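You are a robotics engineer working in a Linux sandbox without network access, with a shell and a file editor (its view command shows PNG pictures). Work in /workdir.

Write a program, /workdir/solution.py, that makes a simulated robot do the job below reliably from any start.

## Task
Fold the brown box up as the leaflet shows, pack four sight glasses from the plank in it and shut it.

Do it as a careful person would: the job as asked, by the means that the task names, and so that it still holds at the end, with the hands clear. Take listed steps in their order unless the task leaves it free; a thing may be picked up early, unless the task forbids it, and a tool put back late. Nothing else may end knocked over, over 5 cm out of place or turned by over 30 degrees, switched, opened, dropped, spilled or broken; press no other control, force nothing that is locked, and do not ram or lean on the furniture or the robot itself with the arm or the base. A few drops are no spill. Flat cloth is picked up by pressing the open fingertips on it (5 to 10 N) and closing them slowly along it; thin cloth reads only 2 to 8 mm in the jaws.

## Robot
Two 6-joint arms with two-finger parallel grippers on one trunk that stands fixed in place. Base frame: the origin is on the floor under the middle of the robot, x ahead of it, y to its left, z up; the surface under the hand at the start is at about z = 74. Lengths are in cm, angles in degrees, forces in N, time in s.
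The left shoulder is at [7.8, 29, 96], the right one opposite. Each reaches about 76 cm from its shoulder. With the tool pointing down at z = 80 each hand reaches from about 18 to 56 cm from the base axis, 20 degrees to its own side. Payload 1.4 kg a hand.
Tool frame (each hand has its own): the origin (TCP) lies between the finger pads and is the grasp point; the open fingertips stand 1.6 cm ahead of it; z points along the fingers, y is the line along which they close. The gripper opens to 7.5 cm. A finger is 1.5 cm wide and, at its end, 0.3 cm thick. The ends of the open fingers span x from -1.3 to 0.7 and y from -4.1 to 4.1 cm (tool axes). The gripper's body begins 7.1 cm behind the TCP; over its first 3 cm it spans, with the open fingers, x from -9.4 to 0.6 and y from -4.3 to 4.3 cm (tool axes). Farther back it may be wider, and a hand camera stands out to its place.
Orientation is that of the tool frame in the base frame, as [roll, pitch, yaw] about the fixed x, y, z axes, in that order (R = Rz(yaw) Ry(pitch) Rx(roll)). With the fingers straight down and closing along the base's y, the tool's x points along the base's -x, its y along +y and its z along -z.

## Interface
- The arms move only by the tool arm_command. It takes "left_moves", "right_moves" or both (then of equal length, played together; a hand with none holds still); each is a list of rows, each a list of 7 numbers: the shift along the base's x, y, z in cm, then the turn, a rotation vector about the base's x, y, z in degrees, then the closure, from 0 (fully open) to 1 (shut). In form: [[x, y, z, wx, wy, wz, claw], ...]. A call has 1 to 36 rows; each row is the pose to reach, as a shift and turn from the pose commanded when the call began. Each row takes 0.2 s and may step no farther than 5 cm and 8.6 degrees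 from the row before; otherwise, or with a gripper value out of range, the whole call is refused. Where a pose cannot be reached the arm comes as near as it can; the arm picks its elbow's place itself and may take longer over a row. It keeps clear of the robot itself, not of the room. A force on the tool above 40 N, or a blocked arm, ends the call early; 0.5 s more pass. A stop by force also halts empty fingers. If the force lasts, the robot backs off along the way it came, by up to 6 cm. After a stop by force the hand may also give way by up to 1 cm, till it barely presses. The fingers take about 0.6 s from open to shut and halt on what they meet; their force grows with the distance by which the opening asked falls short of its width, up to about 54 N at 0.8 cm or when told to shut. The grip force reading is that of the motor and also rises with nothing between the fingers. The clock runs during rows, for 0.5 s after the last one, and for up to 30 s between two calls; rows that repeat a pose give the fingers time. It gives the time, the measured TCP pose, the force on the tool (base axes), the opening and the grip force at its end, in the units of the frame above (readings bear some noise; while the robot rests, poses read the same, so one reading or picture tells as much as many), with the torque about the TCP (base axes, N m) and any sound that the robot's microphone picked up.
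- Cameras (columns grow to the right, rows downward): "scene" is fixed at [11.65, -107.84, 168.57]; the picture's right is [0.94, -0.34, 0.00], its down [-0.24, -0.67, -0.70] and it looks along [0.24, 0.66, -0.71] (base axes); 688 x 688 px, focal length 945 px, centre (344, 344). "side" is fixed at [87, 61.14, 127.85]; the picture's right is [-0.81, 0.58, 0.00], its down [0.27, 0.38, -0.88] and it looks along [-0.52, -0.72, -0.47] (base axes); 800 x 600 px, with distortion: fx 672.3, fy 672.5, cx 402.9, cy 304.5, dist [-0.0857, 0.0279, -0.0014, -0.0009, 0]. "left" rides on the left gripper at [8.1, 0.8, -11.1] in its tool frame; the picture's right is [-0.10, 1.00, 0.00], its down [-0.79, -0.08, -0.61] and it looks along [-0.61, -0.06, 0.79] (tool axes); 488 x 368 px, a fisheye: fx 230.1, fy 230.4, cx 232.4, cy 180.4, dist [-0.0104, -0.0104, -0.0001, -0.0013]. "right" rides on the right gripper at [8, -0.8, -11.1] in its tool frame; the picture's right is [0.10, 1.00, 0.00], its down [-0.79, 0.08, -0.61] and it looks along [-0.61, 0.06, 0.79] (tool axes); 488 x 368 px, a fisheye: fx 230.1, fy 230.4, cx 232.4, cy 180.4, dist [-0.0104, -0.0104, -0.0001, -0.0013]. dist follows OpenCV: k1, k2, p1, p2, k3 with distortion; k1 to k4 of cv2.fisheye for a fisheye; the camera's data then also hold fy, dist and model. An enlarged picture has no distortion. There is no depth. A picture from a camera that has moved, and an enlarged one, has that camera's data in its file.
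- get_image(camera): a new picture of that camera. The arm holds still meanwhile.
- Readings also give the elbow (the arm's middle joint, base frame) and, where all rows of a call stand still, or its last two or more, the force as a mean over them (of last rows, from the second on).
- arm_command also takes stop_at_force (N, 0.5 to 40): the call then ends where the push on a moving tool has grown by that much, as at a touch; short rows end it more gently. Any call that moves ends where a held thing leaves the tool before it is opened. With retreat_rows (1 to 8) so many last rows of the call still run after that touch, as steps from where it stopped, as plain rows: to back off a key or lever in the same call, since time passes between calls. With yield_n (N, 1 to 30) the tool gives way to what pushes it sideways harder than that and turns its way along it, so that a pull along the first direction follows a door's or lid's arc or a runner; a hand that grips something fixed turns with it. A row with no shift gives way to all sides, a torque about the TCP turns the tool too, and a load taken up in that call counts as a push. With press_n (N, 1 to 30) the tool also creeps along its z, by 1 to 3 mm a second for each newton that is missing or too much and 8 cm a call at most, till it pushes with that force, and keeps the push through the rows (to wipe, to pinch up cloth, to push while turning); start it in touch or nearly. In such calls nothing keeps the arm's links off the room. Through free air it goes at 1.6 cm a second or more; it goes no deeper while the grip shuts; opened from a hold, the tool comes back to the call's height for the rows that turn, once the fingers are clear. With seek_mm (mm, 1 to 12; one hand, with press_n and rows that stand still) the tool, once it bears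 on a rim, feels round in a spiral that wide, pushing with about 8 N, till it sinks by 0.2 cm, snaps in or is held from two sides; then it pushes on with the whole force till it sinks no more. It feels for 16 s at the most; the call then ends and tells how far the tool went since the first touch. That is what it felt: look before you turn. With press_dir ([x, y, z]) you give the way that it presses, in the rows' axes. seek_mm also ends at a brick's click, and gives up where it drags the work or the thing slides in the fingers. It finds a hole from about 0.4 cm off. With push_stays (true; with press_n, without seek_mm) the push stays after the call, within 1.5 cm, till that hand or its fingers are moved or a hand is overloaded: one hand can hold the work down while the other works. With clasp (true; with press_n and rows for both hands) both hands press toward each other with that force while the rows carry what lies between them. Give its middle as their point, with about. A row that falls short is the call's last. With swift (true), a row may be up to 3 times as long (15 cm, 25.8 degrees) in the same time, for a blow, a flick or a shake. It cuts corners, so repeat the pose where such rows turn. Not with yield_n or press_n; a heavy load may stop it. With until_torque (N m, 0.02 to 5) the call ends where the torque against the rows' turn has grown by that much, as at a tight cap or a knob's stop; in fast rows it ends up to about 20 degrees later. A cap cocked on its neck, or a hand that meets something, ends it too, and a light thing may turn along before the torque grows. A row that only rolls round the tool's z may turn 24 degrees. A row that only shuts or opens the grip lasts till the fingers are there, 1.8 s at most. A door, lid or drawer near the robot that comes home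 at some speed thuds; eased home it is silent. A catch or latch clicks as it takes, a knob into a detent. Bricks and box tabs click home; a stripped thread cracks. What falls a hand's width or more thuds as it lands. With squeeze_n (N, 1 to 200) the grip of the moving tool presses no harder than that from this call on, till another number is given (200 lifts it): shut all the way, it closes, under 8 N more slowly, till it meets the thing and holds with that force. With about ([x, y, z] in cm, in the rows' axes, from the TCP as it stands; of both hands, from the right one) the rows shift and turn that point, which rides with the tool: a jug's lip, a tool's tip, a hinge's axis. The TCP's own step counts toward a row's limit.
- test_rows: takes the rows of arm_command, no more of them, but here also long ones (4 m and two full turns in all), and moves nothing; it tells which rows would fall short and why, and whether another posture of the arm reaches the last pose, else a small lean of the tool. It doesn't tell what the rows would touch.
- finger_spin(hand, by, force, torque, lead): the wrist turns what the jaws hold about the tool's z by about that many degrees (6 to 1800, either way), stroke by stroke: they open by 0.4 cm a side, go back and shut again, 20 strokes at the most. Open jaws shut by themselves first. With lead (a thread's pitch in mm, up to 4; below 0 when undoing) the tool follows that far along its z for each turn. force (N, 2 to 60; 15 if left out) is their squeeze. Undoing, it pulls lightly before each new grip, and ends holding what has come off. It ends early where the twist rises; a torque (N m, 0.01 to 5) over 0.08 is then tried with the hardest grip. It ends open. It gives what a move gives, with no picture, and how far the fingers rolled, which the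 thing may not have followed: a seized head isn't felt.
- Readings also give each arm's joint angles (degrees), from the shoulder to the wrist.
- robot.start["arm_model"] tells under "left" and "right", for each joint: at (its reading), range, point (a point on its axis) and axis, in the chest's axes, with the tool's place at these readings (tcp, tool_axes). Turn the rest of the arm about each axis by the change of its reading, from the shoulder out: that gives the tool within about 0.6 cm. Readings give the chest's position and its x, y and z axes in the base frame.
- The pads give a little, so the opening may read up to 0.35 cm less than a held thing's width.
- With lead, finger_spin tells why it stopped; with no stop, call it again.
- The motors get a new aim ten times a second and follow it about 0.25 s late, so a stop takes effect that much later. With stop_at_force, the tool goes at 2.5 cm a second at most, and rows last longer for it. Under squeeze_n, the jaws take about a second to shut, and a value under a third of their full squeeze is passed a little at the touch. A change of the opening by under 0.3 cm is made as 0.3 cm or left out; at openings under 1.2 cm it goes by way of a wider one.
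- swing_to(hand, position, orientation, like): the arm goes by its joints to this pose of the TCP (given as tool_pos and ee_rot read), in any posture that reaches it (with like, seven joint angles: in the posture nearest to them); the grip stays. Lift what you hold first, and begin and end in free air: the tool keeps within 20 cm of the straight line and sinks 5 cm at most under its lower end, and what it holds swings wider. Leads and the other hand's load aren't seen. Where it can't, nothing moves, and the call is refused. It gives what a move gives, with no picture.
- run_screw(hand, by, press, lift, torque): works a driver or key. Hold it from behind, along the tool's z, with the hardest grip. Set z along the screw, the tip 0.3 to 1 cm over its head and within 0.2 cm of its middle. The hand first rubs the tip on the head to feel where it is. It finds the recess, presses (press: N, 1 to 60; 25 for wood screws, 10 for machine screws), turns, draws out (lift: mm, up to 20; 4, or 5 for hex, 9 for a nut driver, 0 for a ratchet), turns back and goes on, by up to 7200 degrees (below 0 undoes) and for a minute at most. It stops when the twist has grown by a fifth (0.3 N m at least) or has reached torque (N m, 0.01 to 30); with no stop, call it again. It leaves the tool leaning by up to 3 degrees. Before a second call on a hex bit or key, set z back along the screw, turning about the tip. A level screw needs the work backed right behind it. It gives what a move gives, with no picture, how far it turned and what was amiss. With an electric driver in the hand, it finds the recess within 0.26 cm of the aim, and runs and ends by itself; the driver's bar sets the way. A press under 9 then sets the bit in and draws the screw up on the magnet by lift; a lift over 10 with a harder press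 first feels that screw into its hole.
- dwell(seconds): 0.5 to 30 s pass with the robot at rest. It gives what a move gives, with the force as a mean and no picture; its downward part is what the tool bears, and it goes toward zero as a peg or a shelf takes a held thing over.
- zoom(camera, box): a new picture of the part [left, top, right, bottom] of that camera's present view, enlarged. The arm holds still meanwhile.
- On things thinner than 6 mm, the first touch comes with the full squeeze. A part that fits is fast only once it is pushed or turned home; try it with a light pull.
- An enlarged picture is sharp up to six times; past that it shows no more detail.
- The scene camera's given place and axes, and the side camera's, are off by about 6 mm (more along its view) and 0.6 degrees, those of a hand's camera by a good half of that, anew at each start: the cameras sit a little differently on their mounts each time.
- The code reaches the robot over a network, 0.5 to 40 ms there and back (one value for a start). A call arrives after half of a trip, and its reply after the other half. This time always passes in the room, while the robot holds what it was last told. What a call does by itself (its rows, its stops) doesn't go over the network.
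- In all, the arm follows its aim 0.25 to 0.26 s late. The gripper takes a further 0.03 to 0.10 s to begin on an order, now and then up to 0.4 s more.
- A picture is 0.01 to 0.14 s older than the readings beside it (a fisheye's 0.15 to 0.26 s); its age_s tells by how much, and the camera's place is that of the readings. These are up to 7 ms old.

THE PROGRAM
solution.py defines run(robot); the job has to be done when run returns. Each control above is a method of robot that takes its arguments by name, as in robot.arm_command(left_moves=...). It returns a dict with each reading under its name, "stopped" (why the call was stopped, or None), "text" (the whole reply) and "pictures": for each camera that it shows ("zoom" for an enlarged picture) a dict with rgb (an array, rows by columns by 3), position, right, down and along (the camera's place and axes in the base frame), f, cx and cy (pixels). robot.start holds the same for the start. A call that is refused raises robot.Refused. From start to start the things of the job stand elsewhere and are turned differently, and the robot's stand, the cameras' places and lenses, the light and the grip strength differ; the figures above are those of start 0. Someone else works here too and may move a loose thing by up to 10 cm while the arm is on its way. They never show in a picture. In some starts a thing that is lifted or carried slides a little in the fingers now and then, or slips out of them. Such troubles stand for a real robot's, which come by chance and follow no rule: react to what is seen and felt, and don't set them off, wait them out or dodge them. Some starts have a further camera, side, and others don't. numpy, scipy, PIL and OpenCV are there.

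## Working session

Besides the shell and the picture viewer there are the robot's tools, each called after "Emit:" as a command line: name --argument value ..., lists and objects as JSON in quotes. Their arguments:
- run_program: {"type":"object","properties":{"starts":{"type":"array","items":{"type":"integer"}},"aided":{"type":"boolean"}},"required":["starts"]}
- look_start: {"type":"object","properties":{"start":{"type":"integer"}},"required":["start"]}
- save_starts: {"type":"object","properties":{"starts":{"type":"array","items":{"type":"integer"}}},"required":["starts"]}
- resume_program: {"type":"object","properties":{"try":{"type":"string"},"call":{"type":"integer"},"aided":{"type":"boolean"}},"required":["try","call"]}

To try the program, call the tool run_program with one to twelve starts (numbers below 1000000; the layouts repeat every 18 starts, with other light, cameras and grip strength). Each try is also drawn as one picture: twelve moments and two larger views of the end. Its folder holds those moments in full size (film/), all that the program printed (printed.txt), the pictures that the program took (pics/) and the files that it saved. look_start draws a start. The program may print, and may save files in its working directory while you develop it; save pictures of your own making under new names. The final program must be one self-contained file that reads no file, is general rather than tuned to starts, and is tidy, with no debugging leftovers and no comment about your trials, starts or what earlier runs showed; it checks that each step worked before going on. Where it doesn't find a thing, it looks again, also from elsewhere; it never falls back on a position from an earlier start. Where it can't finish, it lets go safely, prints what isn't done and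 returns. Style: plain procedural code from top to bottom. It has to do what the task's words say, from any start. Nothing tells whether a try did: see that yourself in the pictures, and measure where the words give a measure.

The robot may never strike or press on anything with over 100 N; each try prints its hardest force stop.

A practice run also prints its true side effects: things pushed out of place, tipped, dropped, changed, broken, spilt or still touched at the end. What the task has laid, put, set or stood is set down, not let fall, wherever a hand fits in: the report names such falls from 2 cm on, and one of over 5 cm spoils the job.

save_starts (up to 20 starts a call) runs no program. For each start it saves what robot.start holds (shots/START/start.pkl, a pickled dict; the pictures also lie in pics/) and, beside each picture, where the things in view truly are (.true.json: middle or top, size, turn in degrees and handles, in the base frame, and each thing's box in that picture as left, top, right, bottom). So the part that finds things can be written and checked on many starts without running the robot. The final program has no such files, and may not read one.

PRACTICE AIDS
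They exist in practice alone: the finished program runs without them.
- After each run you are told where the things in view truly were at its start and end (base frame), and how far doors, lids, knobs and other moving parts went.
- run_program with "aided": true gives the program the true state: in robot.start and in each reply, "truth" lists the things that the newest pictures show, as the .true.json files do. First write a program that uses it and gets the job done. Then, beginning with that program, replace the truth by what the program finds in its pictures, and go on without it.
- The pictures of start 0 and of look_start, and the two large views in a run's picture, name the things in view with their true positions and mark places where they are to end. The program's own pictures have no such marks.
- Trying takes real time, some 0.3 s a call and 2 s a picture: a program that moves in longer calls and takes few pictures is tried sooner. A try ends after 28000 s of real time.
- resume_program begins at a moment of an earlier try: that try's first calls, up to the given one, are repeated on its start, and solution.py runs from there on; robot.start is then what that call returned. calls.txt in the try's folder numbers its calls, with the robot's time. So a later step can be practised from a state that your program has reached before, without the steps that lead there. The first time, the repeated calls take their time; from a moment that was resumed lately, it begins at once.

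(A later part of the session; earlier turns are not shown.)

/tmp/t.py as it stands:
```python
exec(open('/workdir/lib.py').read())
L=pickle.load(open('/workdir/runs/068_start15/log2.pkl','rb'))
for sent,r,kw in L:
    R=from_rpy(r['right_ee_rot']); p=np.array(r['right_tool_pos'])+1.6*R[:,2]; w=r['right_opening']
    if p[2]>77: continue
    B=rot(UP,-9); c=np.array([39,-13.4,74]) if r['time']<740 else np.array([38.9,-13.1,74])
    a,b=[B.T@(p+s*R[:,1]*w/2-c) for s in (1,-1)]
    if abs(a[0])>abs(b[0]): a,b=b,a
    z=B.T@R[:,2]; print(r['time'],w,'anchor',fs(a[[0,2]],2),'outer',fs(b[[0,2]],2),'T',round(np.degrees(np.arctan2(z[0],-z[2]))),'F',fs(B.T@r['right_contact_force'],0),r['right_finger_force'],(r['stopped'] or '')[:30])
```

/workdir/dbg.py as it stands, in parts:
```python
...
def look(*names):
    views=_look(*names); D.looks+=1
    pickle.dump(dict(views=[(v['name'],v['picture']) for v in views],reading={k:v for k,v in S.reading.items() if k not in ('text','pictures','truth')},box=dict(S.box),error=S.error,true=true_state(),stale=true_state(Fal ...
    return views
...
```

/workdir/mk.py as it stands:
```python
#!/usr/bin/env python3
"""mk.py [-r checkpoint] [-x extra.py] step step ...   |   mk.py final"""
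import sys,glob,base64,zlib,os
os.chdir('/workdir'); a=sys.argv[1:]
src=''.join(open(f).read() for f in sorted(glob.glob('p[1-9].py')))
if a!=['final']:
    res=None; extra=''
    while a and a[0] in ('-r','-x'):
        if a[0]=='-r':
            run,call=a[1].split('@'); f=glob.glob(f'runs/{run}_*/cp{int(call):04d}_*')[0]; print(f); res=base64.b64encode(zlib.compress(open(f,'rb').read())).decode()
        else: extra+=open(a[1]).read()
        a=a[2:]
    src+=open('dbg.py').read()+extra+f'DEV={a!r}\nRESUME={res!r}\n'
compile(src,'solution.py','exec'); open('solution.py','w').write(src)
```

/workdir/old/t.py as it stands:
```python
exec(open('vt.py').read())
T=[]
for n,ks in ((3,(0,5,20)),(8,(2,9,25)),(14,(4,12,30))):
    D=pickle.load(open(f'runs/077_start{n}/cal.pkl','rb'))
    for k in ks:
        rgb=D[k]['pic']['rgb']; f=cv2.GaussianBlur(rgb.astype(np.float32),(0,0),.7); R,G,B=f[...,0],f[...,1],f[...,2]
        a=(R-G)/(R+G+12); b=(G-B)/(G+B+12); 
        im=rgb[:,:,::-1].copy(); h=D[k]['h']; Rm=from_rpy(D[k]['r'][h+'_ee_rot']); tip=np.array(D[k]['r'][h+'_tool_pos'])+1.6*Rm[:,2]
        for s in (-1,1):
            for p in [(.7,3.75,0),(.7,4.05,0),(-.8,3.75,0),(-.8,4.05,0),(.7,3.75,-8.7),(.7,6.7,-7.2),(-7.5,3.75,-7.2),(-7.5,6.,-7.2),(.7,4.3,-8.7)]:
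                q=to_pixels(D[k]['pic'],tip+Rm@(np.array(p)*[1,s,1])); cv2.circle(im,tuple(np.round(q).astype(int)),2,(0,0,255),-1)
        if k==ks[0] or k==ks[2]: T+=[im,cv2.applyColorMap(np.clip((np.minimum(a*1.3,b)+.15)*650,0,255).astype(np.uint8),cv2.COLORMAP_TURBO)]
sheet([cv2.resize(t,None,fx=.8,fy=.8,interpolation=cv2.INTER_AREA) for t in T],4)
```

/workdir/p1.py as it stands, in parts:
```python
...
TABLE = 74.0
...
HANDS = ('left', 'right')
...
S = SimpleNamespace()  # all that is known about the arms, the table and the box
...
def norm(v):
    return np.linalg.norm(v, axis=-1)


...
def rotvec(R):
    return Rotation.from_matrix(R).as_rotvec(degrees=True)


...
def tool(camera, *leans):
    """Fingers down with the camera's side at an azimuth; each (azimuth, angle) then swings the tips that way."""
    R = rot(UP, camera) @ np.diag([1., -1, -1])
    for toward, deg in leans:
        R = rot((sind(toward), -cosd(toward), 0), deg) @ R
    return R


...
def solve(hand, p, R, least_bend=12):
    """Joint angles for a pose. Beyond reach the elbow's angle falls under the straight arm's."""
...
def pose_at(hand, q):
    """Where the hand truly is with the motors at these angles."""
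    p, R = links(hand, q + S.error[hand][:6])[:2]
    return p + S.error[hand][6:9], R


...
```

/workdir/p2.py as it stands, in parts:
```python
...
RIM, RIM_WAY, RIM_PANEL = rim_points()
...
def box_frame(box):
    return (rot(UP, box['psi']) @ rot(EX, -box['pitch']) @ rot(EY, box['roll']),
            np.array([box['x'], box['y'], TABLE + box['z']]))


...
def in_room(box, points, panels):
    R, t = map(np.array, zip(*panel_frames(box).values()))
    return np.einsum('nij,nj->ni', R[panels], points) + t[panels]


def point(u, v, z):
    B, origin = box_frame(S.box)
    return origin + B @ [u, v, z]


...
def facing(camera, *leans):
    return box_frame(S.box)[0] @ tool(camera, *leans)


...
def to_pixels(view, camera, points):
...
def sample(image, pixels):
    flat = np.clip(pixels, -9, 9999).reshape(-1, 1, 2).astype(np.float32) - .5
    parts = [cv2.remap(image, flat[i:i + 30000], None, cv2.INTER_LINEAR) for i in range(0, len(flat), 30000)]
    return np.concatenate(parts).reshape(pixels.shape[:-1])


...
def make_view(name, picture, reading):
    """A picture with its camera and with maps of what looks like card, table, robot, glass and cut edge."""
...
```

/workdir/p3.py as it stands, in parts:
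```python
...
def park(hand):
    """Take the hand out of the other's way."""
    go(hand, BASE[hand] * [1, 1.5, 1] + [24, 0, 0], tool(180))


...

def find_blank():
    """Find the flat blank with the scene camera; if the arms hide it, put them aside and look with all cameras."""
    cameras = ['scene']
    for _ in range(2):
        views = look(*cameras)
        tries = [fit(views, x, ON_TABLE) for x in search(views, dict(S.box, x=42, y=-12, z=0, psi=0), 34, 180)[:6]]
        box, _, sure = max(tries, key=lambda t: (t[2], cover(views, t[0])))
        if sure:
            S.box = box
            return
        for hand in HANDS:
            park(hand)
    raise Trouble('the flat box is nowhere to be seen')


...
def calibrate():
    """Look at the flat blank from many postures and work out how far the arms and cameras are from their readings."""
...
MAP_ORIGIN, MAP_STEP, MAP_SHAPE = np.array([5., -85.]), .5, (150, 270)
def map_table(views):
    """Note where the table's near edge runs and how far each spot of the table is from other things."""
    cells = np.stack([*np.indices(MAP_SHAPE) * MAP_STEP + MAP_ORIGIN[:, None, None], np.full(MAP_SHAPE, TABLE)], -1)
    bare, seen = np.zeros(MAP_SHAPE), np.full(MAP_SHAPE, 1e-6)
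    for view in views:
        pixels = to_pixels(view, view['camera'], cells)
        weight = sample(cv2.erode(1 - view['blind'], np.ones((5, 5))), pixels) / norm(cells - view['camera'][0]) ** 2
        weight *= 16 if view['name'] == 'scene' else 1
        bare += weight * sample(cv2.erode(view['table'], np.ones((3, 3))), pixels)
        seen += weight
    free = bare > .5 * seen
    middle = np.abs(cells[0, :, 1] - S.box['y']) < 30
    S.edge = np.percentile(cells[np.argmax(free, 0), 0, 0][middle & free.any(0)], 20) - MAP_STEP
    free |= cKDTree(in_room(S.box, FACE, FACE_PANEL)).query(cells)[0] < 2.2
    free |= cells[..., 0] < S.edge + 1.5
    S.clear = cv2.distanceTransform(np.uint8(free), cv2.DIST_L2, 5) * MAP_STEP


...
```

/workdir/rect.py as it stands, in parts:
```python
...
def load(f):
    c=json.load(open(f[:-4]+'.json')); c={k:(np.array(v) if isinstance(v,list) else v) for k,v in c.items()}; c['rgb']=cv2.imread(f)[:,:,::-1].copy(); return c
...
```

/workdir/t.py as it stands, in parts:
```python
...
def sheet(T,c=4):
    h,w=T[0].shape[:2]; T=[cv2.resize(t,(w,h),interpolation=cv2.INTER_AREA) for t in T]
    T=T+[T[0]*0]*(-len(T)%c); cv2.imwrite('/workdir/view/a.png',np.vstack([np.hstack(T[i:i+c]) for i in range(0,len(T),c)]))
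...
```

Emit:
run_program --starts '[3,15,4,17]' --aided true

```text
start 3: the program ran to its end; ended at 106 s after 72 calls; force stops 0; side effects: none; picture: runs/079_start3/film.png
truly, at the start (base frame, cm): brown box middle [39.5, -18.9, 74.1], turned 171.0 degrees; sight glass middle [50.7, 9.3, 75.8], turned 118.0 degrees; brown box inside top [39.5, -19.0, 74.3], turned 171.0 degrees; sight glass middle [34.7, 9.8, 75.8], turned 38.0 degrees; sight glass middle [26.7, 10.0, 75.8], turned -2.0 degrees; sight glass middle [42.7, 9.6, 75.8], turned 78.0 degrees; plank middle [38.7, 9.7, 74.4], turned -92.0 degrees; brown box right front ear middle [31.2, -6.3, 74.1], turned to -0.0 degrees (shut 90.0, open 0.0); brown box right side middle [29.4, -17.2, 74.1], turned to 0.0 degrees (shut 90.0, open 0.0); brown box front wall middle [41.3, -8.2, 74.1], turned to -0.0 degrees (shut 90.0, open 0.0); brown box wall top middle [41.7, -5.7, 74.1], turned to -0.0 degrees (shut 90.0, open 0.0); brown box inner wall middle [42.1, -3.3, 74.1], turned to 0.0 degrees (shut 90.0, open 0.0); duster middle [59.8, 21.9, 76.0], its own corners [[48.0, 22.4, 74.1], [60.1, 27.8, 74.1], [71.0, 13.9, 76.5], [67.8, 23.3, 75.8]], 21% lying open; brown box right back ear middle [27.6, -27.8, 74.1], turned to 0.0 degrees (shut 90.0, open 0.0); brown box back wall middle [37.8, -29.5, 74.1], turned to -0.0 degrees (shut 90.0, open 0.0); brown box left front ear middle [51.5, -9.7, 74.1], turned to -0.0 degrees (shut 90.0, open 0.0)
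truly, at the end (base frame, cm): brown box middle [39.5, -18.9, 74.2], turned 171.0 degrees; sight glass middle [50.7, 9.3, 75.8], turned 118.0 degrees; brown box inside top [39.5, -19.0, 74.3], turned 171.0 degrees; sight glass middle [34.7, 9.8, 75.8], turned 38.0 degrees; sight glass middle [26.7, 10.0, 75.8], turned -2.0 degrees; sight glass middle [42.7, 9.6, 75.8], turned 78.0 degrees; brown box lid middle [36.1, -39.7, 74.1], turned to 0.0 degrees (shut 90.0, open 0.0); brown box back wall middle [37.8, -29.5, 74.2], turned to -0.0 degrees (shut 90.0, open 0.0); brown box left lid wing middle [45.3, -41.5, 74.2], turned to 0.0 degrees (shut 90.0, open 0.0); brown box right lid wing middle [26.8, -38.5, 74.2], turned to 0.0 degrees (shut 90.0, open 0.0); brown box lid flap middle [34.5, -49.4, 74.2], turned to 0.0 degrees (shut 90.0, open 0.0); brown box left back ear middle [47.9, -31.2, 74.2], turned to 0.0 degrees (shut 90.0, open 0.0); brown box right back ear middle [27.6, -27.8, 74.2], turned to 0.0 degrees (shut 90.0, open 0.0); white plug middle [49.6, -51.5, 74.6], turned -90.0 degrees; white plug middle [49.6, -54.5, 74.6], turned -90.0 degrees; brown box left side middle [49.7, -20.5, 74.2], turned to 0.0 degrees (shut 90.0, open 0.0)
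truly, parts that move: brown box right front ear turns from 90 (shut) to 0 (open) degrees: -0 at the start, -0 to -0 on the way, 0 at the end; brown box right side turns from 90 (shut) to 0 (open) degrees: 0 at the start, 0 to 0 on the way, 0 at the end; brown box front wall turns from 90 (shut) to 0 (open) degrees: -0 at the start, -0 to -0 on the way, 0 at the end; brown box wall top turns from 90 (shut) to 0 (open) degrees: -0 at the start, -0 to -0 on the way, 0 at the end; brown box inner wall turns from 90 (shut) to 0 (open) degrees: 0 at the start, 0 to 0 on the way, 0 at the end; brown box right back ear turns from 90 (shut) to 0 (open) degrees: 0 at the start, 0 to 0 on the way, 0 at the end; brown box back wall turns from 90 (shut) to 0 (open) degrees: -0 at the start, -0 to -0 on the way, -0 at the end; brown box left front ear turns from 90 (shut) to 0 (open) degrees: -0 at the start, -0 to -0 on the way, 0 at the end
sightings ['r', 'r', 'r', 'r', 'r', 'r', 'l', 'l', 'l', 'l', 'l', 'l', 's'] misfits [1.7 2.6 1.2 1.5 0.9 1.3 2.  1.6 3.5 1.  1.6 1.7 0.3]
left [-0.   1.3  0.3  0.3  0.1  1.2  0.6  1.   0.7  0.6  0.2 -0.3  0.3  0.4 -0.1]
right [-0.2 -0.4  0.4 -4.9 -0.8  2.9 -1.8  1.   0.2  0.2 -0.1  0.1 -0.3  0.1 -0.1]
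scene [ 0.   0.   0.  -0.  -0.   0.   0.  -0.   0.   0.2 -0.6 -0.2  0.2 -0.   0.1]
-- calibrate() done #42 t67 cpu 9
== cal #43 t67 box 39.5 -18.9 -9 (e 0.16 0.68 -0.5)
edge 20.0
  touch r -0.13 -0.04 0.32 |e -0.1 -0.0 0.2 |r -0 0 0 |F -2 -1 3 | 0.0 44.0
  touch r -0.16 -19.88 0.31 |e -0.2 0.1 0.2 |r 0 1 0 |F -1 -0 5 | 0.0 43.5
-- touch_test() done #72 t106 cpu 1

start 15: the program ran to its end; ended at 120 s after 78 calls; force stops 0; side effects: none; picture: runs/079_start15/film.png
truly, at the start (base frame, cm): brown box middle [43.7, -16.9, 74.1], turned -174.0 degrees; sight glass middle [48.5, 8.7, 75.8], turned 80.0 degrees; brown box inside top [43.7, -17.1, 74.3], turned -174.0 degrees; sight glass middle [32.5, 8.7, 75.8], turned 0.0 degrees; sight glass middle [56.5, 8.7, 75.8], turned 120.0 degrees; sight glass middle [40.5, 8.7, 75.8], turned 40.0 degrees; plank middle [44.5, 8.7, 74.4], turned -90.0 degrees; brown box right side middle [33.4, -18.0, 74.1], turned to 0.0 degrees (shut 90.0, open 0.0); brown box right front ear middle [32.3, -7.0, 74.1], turned to -0.0 degrees (shut 90.0, open 0.0); brown box inner wall middle [42.1, -1.3, 74.1], turned to 0.0 degrees (shut 90.0, open 0.0); brown box wall top middle [42.3, -3.7, 74.1], turned to -0.0 degrees (shut 90.0, open 0.0); brown box front wall middle [42.6, -6.2, 74.1], turned to -0.0 degrees (shut 90.0, open 0.0); brown box right back ear middle [34.5, -28.7, 74.1], turned to 0.0 degrees (shut 90.0, open 0.0); brown box back wall middle [44.8, -27.7, 74.1], turned to -0.0 degrees (shut 90.0, open 0.0); brown box left front ear middle [52.8, -4.9, 74.1], turned to -0.0 degrees (shut 90.0, open 0.0); duster middle [64.8, 21.9, 76.0], its own corners [[53.0, 22.4, 74.1], [65.1, 27.8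, 74.1], [76.0, 13.9, 76.5], [72.8, 23.3, 75.8]], 21% lying open
truly, at the end (base frame, cm): brown box middle [43.7, -16.9, 74.2], turned -174.0 degrees; sight glass middle [48.5, 8.7, 75.8], turned 80.0 degrees; brown box inside top [43.7, -17.1, 74.3], turned -174.0 degrees; sight glass middle [32.5, 8.7, 75.8], turned 0.0 degrees; sight glass middle [56.5, 8.7, 75.8], turned 120.0 degrees; sight glass middle [40.5, 8.7, 75.8], turned 40.0 degrees; brown box lid middle [45.8, -38.0, 74.1], turned to 0.0 degrees (shut 90.0, open 0.0); brown box back wall middle [44.8, -27.7, 74.2], turned to -0.0 degrees (shut 90.0, open 0.0); brown box right lid wing middle [36.5, -39.2, 74.2], turned to 0.0 degrees (shut 90.0, open 0.0); brown box left lid wing middle [55.1, -37.3, 74.2], turned to 0.0 degrees (shut 90.0, open 0.0); brown box lid flap middle [46.8, -47.8, 74.2], turned to 0.0 degrees (shut 90.0, open 0.0); brown box right back ear middle [34.5, -28.7, 74.2], turned to 0.0 degrees (shut 90.0, open 0.0); brown box left back ear middle [55.0, -26.6, 74.2], turned to 0.0 degrees (shut 90.0, open 0.0); white plug middle [54.6, -51.5, 74.6], turned -90.0 degrees; white plug middle [54.6, -54.5, 74.6], turned -90.0 degrees; red plug middle [54.8, -57.5, 74.6], turned -90.0 degrees
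truly, parts that move: brown box right side turns from 90 (shut) to 0 (open) degrees: 0 at the start, 0 to 0 on the way, 0 at the end; brown box right front ear turns from 90 (shut) to 0 (open) degrees: -0 at the start, -0 to -0 on the way, 0 at the end; brown box inner wall turns from 90 (shut) to 0 (open) degrees: 0 at the start, 0 to 0 on the way, -0 at the end; brown box wall top turns from 90 (shut) to 0 (open) degrees: -0 at the start, -0 to -0 on the way, 0 at the end; brown box front wall turns from 90 (shut) to 0 (open) degrees: -0 at the start, -0 to -0 on the way, 0 at the end; brown box right back ear turns from 90 (shut) to 0 (open) degrees: 0 at the start, 0 to 0 on the way, 0 at the end; brown box back wall turns from 90 (shut) to 0 (open) degrees: -0 at the start, -0 to -0 on the way, -0 at the end; brown box left front ear turns from 90 (shut) to 0 (open) degrees: -0 at the start, -0 to -0 on the way, 0 at the end
sightings ['r', 'r', 'r', 'r', 'r', 'r', 'l', 'l', 'l', 'l', 'l', 'l', 's'] misfits [1.5 1.5 2.2 1.6 1.9 1.4 0.8 1.6 1.1 1.9 2.1 1.1 0.9]
left [-0.4  0.5  0.1  0.4  0.  -2.3  0.1 -0.2  0.4 -0.1  0.1 -0.5 -0.1  0.2  0.1]
right [-0.  -0.1  0.5 -1.3 -1.5 -2.5 -0.6  0.1  0.2 -0.3  0.1  0.1 -0.  -0.2  0. ]
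scene [ 0.   0.   0.   0.   0.   0.  -0.  -0.  -0.   0.1  0.  -1.1 -0.2  0.4 -0.2]
-- calibrate() done #43 t74 cpu 10
== cal #44 t74 box 43.7 -16.9 6 (e -0.35 -0.25 -0.5)
edge 24.5
  touch r -0.13 0.07 0.10 |e -0.1 0.1 0.4 |r 0 -0 -0 |F -0 0 7 | 0.0 38.0
  touch r -0.22 -20.00 0.35 |e -0.2 -0.0 0.5 |r 0 0 0 |F -0 1 4 | 0.0 37.4
-- touch_test() done #78 t120 cpu 2

start 4: the program ran to its end; ended at 127 s after 77 calls; force stops 0; side effects: none; picture: runs/079_start4/film.png
truly, at the start (base frame, cm): brown box middle [43.4, -29.4, 74.1], turned -161.0 degrees; sight glass middle [48.7, -0.7, 75.8], turned 79.0 degrees; brown box inside top [43.4, -29.6, 74.3], turned -161.0 degrees; sight glass middle [32.7, -0.4, 75.8], turned -1.0 degrees; sight glass middle [40.7, -0.6, 75.8], turned 39.0 degrees; sight glass middle [56.7, -0.9, 75.8], turned 119.0 degrees; brown box right side middle [33.6, -32.8, 74.1], turned to 0.0 degrees (shut 90.0, open 0.0); brown box right front ear middle [30.0, -22.4, 74.1], turned to -0.0 degrees (shut 90.0, open 0.0); brown box right back ear middle [37.2, -42.9, 74.1], turned to 0.0 degrees (shut 90.0, open 0.0); brown box front wall middle [39.8, -19.2, 74.1], turned to -0.0 degrees (shut 90.0, open 0.0); brown box back wall middle [46.9, -39.6, 74.1], turned to -0.0 degrees (shut 90.0, open 0.0); brown box wall top middle [39.0, -16.8, 74.1], turned to -0.0 degrees (shut 90.0, open 0.0); brown box inner wall middle [38.2, -14.5, 74.1], turned to 0.0 degrees (shut 90.0, open 0.0); brown box left side middle [53.1, -26.0, 74.1], turned to 0.0 degrees (shut 90.0, open 0.0); brown box right lid wing middle [41.6, -52.7, 74.1], turned to 0.0 degrees (shut 90.0, open 0.0); brown box left front ear middle [49.4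, -15.6, 74.1], turned to -0.0 degrees (shut 90.0, open 0.0)
truly, at the end (base frame, cm): brown box middle [43.4, -29.4, 74.2], turned -161.0 degrees; sight glass middle [48.7, -0.7, 75.8], turned 79.0 degrees; brown box inside top [43.4, -29.6, 74.3], turned -161.0 degrees; sight glass middle [32.7, -0.4, 75.8], turned -1.0 degrees; sight glass middle [40.7, -0.6, 75.8], turned 39.0 degrees; sight glass middle [56.7, -0.9, 75.8], turned 119.0 degrees; brown box lid middle [50.3, -49.3, 74.1], turned to 0.0 degrees (shut 90.0, open 0.0); brown box right lid wing middle [41.6, -52.7, 74.1], turned to 0.0 degrees (shut 90.0, open 0.0); brown box back wall middle [46.9, -39.6, 74.2], turned to -0.0 degrees (shut 90.0, open 0.0); brown box left lid wing middle [59.3, -46.5, 74.1], turned to 0.0 degrees (shut 90.0, open 0.0); brown box lid flap middle [53.6, -58.6, 74.1], turned to 0.0 degrees (shut 90.0, open 0.0); white plug middle [54.6, -61.5, 74.6], turned -90.0 degrees; brown box right back ear middle [37.2, -42.9, 74.2], turned to 0.0 degrees (shut 90.0, open 0.0); brown box left back ear middle [56.6, -36.2, 74.2], turned to 0.0 degrees (shut 90.0, open 0.0); white plug middle [54.6, -64.5, 74.6], turned -90.0 degrees; red plug middle [54.8, -67.5, 74.6], turned -90.0 degrees
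truly, parts that move: brown box right side turns from 90 (shut) to 0 (open) degrees: 0 at the start, 0 to 0 on the way, 0 at the end; brown box right front ear turns from 90 (shut) to 0 (open) degrees: -0 at the start, -0 to -0 on the way, 0 at the end; brown box right back ear turns from 90 (shut) to 0 (open) degrees: 0 at the start, 0 to 0 on the way, 0 at the end; brown box front wall turns from 90 (shut) to 0 (open) degrees: -0 at the start, -0 to -0 on the way, 0 at the end; brown box back wall turns from 90 (shut) to 0 (open) degrees: -0 at the start, -0 to -0 on the way, -0 at the end; brown box wall top turns from 90 (shut) to 0 (open) degrees: -0 at the start, -0 to -0 on the way, 0 at the end; brown box inner wall turns from 90 (shut) to 0 (open) degrees: 0 at the start, 0 to 0 on the way, -0 at the end; brown box left side turns from 90 (shut) to 0 (open) degrees: 0 at the start, 0 to 0 on the way, 0 at the end
sightings ['r', 'r', 'r', 'r', 'r', 'r', 'l', 'l', 'l', 'l', 'l', 'l', 's'] misfits [1.  1.2 1.3 1.  1.2 2.  2.7 1.6 1.1 1.1 0.7 2.1 0.8]
left [-0.2 -0.9  1.1 -0.8  0.9  1.2 -0.6 -0.1 -0.2 -0.3  0.3  0.9 -0.1  0.1 -0.1]
right [-0.7 -0.4  0.7 -0.8  2.9  0.9 -0.2 -0.1  0.2  0.1 -0.2  0.2  0.1  0.2  0.1]
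scene [-0.  -0.   0.   0.   0.   0.   0.  -0.  -0.   0.2  0.1 -1.3 -0.1 -0.4  0.2]
-- calibrate() done #43 t82 cpu 11
== cal #44 t82 box 43.4 -29.4 19 (e -0.27 0.18 0.2)
edge 24.5
  touch r -0.23 -0.04 0.30 |e -0.2 -0.0 0.4 |r -0 1 -0 |F -0 1 4 | 0.0 45.3
  touch r 0.12 -20.15 0.49 |e 0.1 -0.1 0.8 |r -0 -0 0 |F -3 3 6 | 0.0 45.0
-- touch_test() done #77 t127 cpu 1

start 17: the program ran to its end; ended at 117 s after 78 calls; force stops 0; side effects: none; picture: runs/079_start17/film.png
truly, at the start (base frame, cm): brown box middle [52.5, -17.3, 74.1], turned 178.0 degrees; sight glass middle [52.5, 9.5, 75.8], turned 81.0 degrees; brown box inside top [52.5, -17.5, 74.3], turned 178.0 degrees; sight glass middle [36.5, 9.2, 75.8], turned 1.0 degrees; sight glass middle [60.5, 9.7, 75.8], turned 121.0 degrees; sight glass middle [44.5, 9.4, 75.8], turned 41.0 degrees; brown box right front ear middle [42.6, -5.9, 74.1], turned to -0.0 degrees (shut 90.0, open 0.0); brown box right side middle [42.2, -17.0, 74.1], turned to 0.0 degrees (shut 90.0, open 0.0); brown box right back ear middle [41.8, -27.7, 74.1], turned to 0.0 degrees (shut 90.0, open 0.0); brown box front wall middle [52.9, -6.5, 74.1], turned to -0.0 degrees (shut 90.0, open 0.0); brown box wall top middle [52.9, -4.0, 74.1], turned to -0.0 degrees (shut 90.0, open 0.0); brown box inner wall middle [53.0, -1.6, 74.1], turned to 0.0 degrees (shut 90.0, open 0.0); plank middle [48.5, 9.5, 74.4], turned -89.0 degrees; brown box back wall middle [52.1, -28.1, 74.1], turned to -0.0 degrees (shut 90.0, open 0.0); brown box right lid wing middle [42.4, -38.4, 74.1], turned to 0.0 degrees (shut 90.0, open 0.0); brown box left front ear middle [63.2, -6.6, 74.1], turned to -0.0 degrees (shut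 90.0, open 0.0)
truly, at the end (base frame, cm): brown box middle [52.5, -17.3, 74.2], turned 178.0 degrees; sight glass middle [52.5, 9.5, 75.8], turned 81.0 degrees; brown box inside top [52.5, -17.5, 74.3], turned 178.0 degrees; sight glass middle [36.5, 9.2, 75.8], turned 1.0 degrees; sight glass middle [60.5, 9.7, 75.8], turned 121.0 degrees; sight glass middle [44.5, 9.4, 75.8], turned 41.0 degrees; brown box lid middle [51.8, -38.4, 74.1], turned to 0.0 degrees (shut 90.0, open 0.0); brown box back wall middle [52.1, -28.1, 74.2], turned to -0.0 degrees (shut 90.0, open 0.0); brown box right lid wing middle [42.4, -38.4, 74.1], turned to 0.0 degrees (shut 90.0, open 0.0); brown box left lid wing middle [61.1, -39.0, 74.1], turned to 0.0 degrees (shut 90.0, open 0.0); brown box lid flap middle [51.4, -48.3, 74.1], turned to 0.0 degrees (shut 90.0, open 0.0); brown box right back ear middle [41.8, -27.7, 74.2], turned to 0.0 degrees (shut 90.0, open 0.0); brown box left back ear middle [62.4, -28.4, 74.2], turned to 0.0 degrees (shut 90.0, open 0.0); white plug middle [59.6, -51.5, 74.6], turned -90.0 degrees; white plug middle [59.6, -54.5, 74.6], turned -90.0 degrees; red plug middle [59.8, -57.5, 74.6], turned -90.0 degrees
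truly, parts that move: brown box right front ear turns from 90 (shut) to 0 (open) degrees: -0 at the start, -0 to -0 on the way, 0 at the end; brown box right side turns from 90 (shut) to 0 (open) degrees: 0 at the start, 0 to 0 on the way, 0 at the end; brown box right back ear turns from 90 (shut) to 0 (open) degrees: 0 at the start, 0 to 0 on the way, 0 at the end; brown box front wall turns from 90 (shut) to 0 (open) degrees: -0 at the start, -0 to -0 on the way, 0 at the end; brown box wall top turns from 90 (shut) to 0 (open) degrees: -0 at the start, -0 to -0 on the way, 0 at the end; brown box inner wall turns from 90 (shut) to 0 (open) degrees: 0 at the start, 0 to 0 on the way, -0 at the end; brown box back wall turns from 90 (shut) to 0 (open) degrees: -0 at the start, -0 to -0 on the way, -0 at the end; brown box right lid wing turns from 90 (shut) to 0 (open) degrees: 0 at the start, 0 to 0 on the way, 0 at the end
sightings ['r', 'r', 'r', 'r', 'r', 'r', 'l', 'l', 'l', 'l', 'l', 'l', 's'] misfits [1.6 0.8 1.4 1.3 1.  0.7 1.5 2.5 1.9 1.5 1.  0.6 0.9]
left [-0.1  1.  -0.4  2.4  0.5  1.5  0.6 -0.   0.2 -0.1 -0.1  0.3 -0.   0.  -0. ]
right [-1.3  0.1 -0.2 -2.   1.4 -0.5 -1.3  0.3  0.2  0.2 -0.   0.3  0.3 -0.3 -0.1]
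scene [ 0.   0.   0.   0.  -0.   0.  -0.   0.  -0.   0.2 -0.1 -1.1  0.7 -0.2  0.1]
-- calibrate() done #42 t66 cpu 11
== cal #43 t66 box 52.5 -17.3 -2 (e -0.26 -0.24 -0.4)
edge 29.5
  touch r 0.00 0.09 0.32 |e 0.0 0.1 0.8 |r -0 0 0 |F -2 0 7 | 0.0 40.8
  touch r 0.03 -19.94 0.38 |e 0.0 0.1 0.5 |r -0 0 0 |F -2 1 5 | 0.0 40.8
-- touch_test() done #78 t118 cpu 3
```

```bash
cd /workdir && cat > c2.py <<'EOF'
exec(open('t.py').read())
s,d=pickle.load(open(glob.glob('runs/079_start15/cp*calibrate*')[0],'rb')); vars(S).update(s)
def off(tag,h,p,R):
    B=box_frame(S.box)[0]; q=solve(h,p,R,0); p2,R2=pose_at(h,q); print(tag,h,'d',(B.T@(p2-p)).round(2),'r',(B.T@rotvec(R2@R.T)).round(1),'q',q.round(0))
S.box.update(x=38,y=-18,psi=0)
off('compass far','right',point(9,-11.3,0),facing(270)); off('compass near','right',point(-9,-11.3,0),facing(270))
off('stroke far','right',point(6,-2,1),facing(270,(0,30))); off('stroke near','right',point(-6,-2,1),facing(270,(180,30)))
off('ear ff','right',point(7,12,1.3),facing(270,(90,8),(180,8)));off('ear fb','right',point(7,-12,1.3),facing(270,(90,33),(180,8)));off('ear nb','right',point(-7,-12,1.3),facing(270,(90,33),(0,8)))
off('ear nf','left',point(-7,12,1.3),facing(90,(270,33),(0,8)))
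off('front','left',point(1,8,5),facing(180,(0,20),(270,30))); off('front2','left',point(1,8,1),facing(180,(0,20)))
off('ridge','right',point(6.5,7.9,5),facing(270,(90,2),(180,10)))
S.box.update(x=38,y=-12,psi=-10)
off('flatten far','right',point(5,-22,1),facing(270,(0,30)));off('flatten near','right',point(-5,-22,1),facing(270,(180,30)))
off('lid','right',point(2,-9,7.5),facing(165,(75,45)));off('lid2','right',point(2,1,6),facing(165,(75,26)))
off('guide','left',point(-2,8,6),facing(180,(270,50)))
off('pack','left',point(0,0,1),tool(127,(307,35))); off('pick','left',np.array([48,8.7,75.3]),tool(153,(333,35)))
EOF
python3 c2.py
```

```text
compass far right d [-0.52 -0.35  0.19] r [-1.4 -1.  -2.5] q [ 7. 46. 94. 40. -0. 83.]
compass near right d [-0.54 -0.33  0.22] r [-1.3 -1.2 -2.5] q [ 13.  18. 144.  18.  -0.  77.]
stroke far right d [-0.56 -0.29  0.35] r [ 0.5 -1.4 -2.9] q [ 26.  31. 131.  -9. -13.  67.]
stroke near right d [-0.42 -0.28  0.  ] r [-2.1 -1.3 -1.5] q [22. 49. 94. 65. 11. 70.]
ear ff right d [-0.28 -0.16  0.03] r [-1.2 -1.2 -2.4] q [32. 61. 59. 62. 11. 58.]
ear fb right d [-0.67 -0.4  -0.12] r [-1.9  0.7 -1.8] q [ -9.  50.  86.  58.  31. 100.]
ear nb right d [-0.78 -0.38 -0.08] r [-1.4  0.9 -2.1] q [-15.  17. 143.  22.  34. 109.]
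ear nf left d [-0.26 -0.01 -0.05] r [ 1.1 -0.7 -2.4] q [-53.  34. 118.  -3. -14. -36.]
front left d [-0.47  0.02 -0.25] r [ 1.5 -0.4 -2.3] q [-45.  40. 100.   5.  -5.  52.]
front2 left d [-0.46  0.11 -0.09] r [ 1.6  0.6 -2.6] q [-52.  61.  62.  45.  16.  51.]
ridge right d [-0.28 -0.18  0.04] r [-1.3 -1.4 -2.3] q [30. 58. 59. 71.  7. 61.]
flatten far right d [-0.67 -0.45  0.37] r [ 0.2 -1.1 -2.9] q [  3.  22. 150. -21.  -7.  79.]
flatten near right d [-0.52 -0.45  0.07] r [-2.4 -1.1 -1.5] q [ -0.  42. 109.  59.   5.  81.]
lid right d [-0.36 -0.2  -0.09] r [-0.9  0.8 -2.2] q [ -9.  23. 128.  13.  43. -22.]
lid2 right d [-0.15 -0.13 -0.  ] r [-0.6 -0.3 -2.8] q [ 15.  28. 115.  20.  20. -43.]
guide left d [-0.41 -0.2  -0.15] r [ 0.3 -0.8 -1.9] q [-29.  46.  96.  17. -47.  28.]
pack left d [-0.33 -0.02 -0.16] r [ 1.6 -0.2 -2.3] q [-53.  48.  93.   4.  -0.  -0.]
pick left d [-0.34 -0.19 -0.11] r [ 1.6  0.6 -2.3] q [-27.  38. 111.  -4.  -0.  -0.]
```

```bash
cd /workdir
cat > c3.py <<'EOF'
exec(open('t.py').read())
T=[]
for f in sorted(glob.glob(f'runs/{sys.argv[1]}_*/cp*calibrate*')):
    s,d=pickle.load(open(f,'rb')); vars(S).update(s)
    im=cv2.cvtColor(np.uint8(np.clip(S.clear*40,0,255)),cv2.COLOR_GRAY2BGR); im=cv2.resize(im,None,fx=2.5,fy=2.5)
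    for p in in_room(S.box,RIM,RIM_PANEL): cv2.circle(im,tuple(np.int32((p[1::-1]-MAP_ORIGIN[::-1])/MAP_STEP*2.5)),1,(0,0,255))
    x=int((S.edge-5)/.5*2.5); cv2.line(im,(0,x),(999,x),(255,0,0)); im=im[::-1,::-1].copy(); cv2.putText(im,f[5:16],(5,15),0,.5,(0,160,0),1); T.append(im)
sheet(T,2)
EOF
python3 c3.py 079
```

```text
(no output)
```

View /workdir/view/a.png

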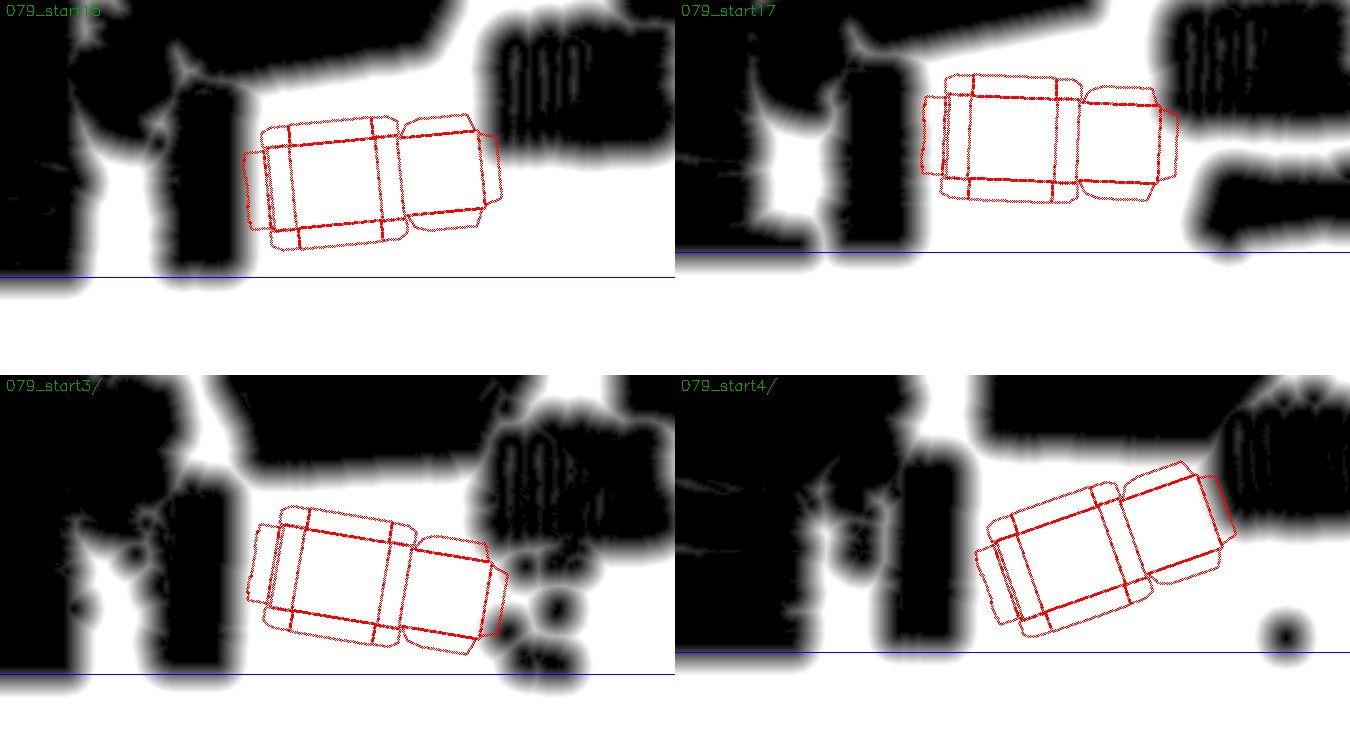

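```bash
cd /workdir && python3 - <<'EOF'
s=open('p3.py').read()
a=s.index("    bare, seen = np.zeros(MAP_SHAPE)"); b=s.index("    middle = np.abs(cells")
s=s[:a]+'''    free = np.zeros(MAP_SHAPE, bool)
    for view in views:
        bare = sample(cv2.erode(view['table'], np.ones((3, 3))), to_pixels(view, view['camera'], cells)) > .5
        free |= bare & (norm(cells - view['camera'][0]) < 2.6 * (view['camera'][0][2] - TABLE))
'''+s[b:]
s=s.replace('''            S.box = box
            return
        for hand in HANDS:
            park(hand)''','''            S.box = box
            return views
        for hand in HANDS:
            park(hand)''').replace('''    cameras = ['scene']
    for _ in range(2):
        views = look(*cameras)''','''    for _ in range(2):
        views = look('scene')''').replace("put them aside and look with all cameras.","put them aside and look again.")
s=s.replace('''        find_blank()
        park('left')
        views = []
''','''        views = find_blank()
        park('left')
''')
open('p3.py','w').write(s)
EOF
cat >> t.py <<'EOF'
def load(f,error=None):
    o=pickle.load(open(f,'rb')); S.error=error or o['error']; S.box=dict(o['box']); o['views']=[make_view(n,p,o['reading']) for n,p in o['views']]; return o
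def load_cp(f):
    s,d=pickle.load(open(f,'rb')); vars(S).update(s); return d
EOF
cat > c3.py <<'EOF'
exec(open('t.py').read())
T=[]
for f in sorted(glob.glob(f'runs/{sys.argv[1]}_*/cp*calibrate*')):
    load_cp(f); box,err=S.box,S.error; d=f.rsplit('/',1)[0]
    views=[v for g in sorted(glob.glob(d+'/look*.pkl'))[:14] for v in load(g,err)['views']]; S.box=box; map_table(views); print(S.edge)
    im=cv2.cvtColor(np.uint8(np.clip(S.clear*40,0,255)),cv2.COLOR_GRAY2BGR); im=cv2.resize(im,None,fx=2.5,fy=2.5)
    for p in in_room(S.box,RIM,RIM_PANEL): cv2.circle(im,tuple(np.int32((p[1::-1]-MAP_ORIGIN[::-1])/MAP_STEP*2.5)),1,(0,0,255))
    x=int((S.edge-5)/.5*2.5); cv2.line(im,(0,x),(999,x),(255,0,0)); im=im[::-1,::-1].copy(); cv2.putText(im,f[5:16],(5,15),0,.5,(0,160,0),1); T.append(im)
sheet(T,2)
EOF
python3 c3.py 079
```

```text
24.5
29.5
20.0
24.5
```

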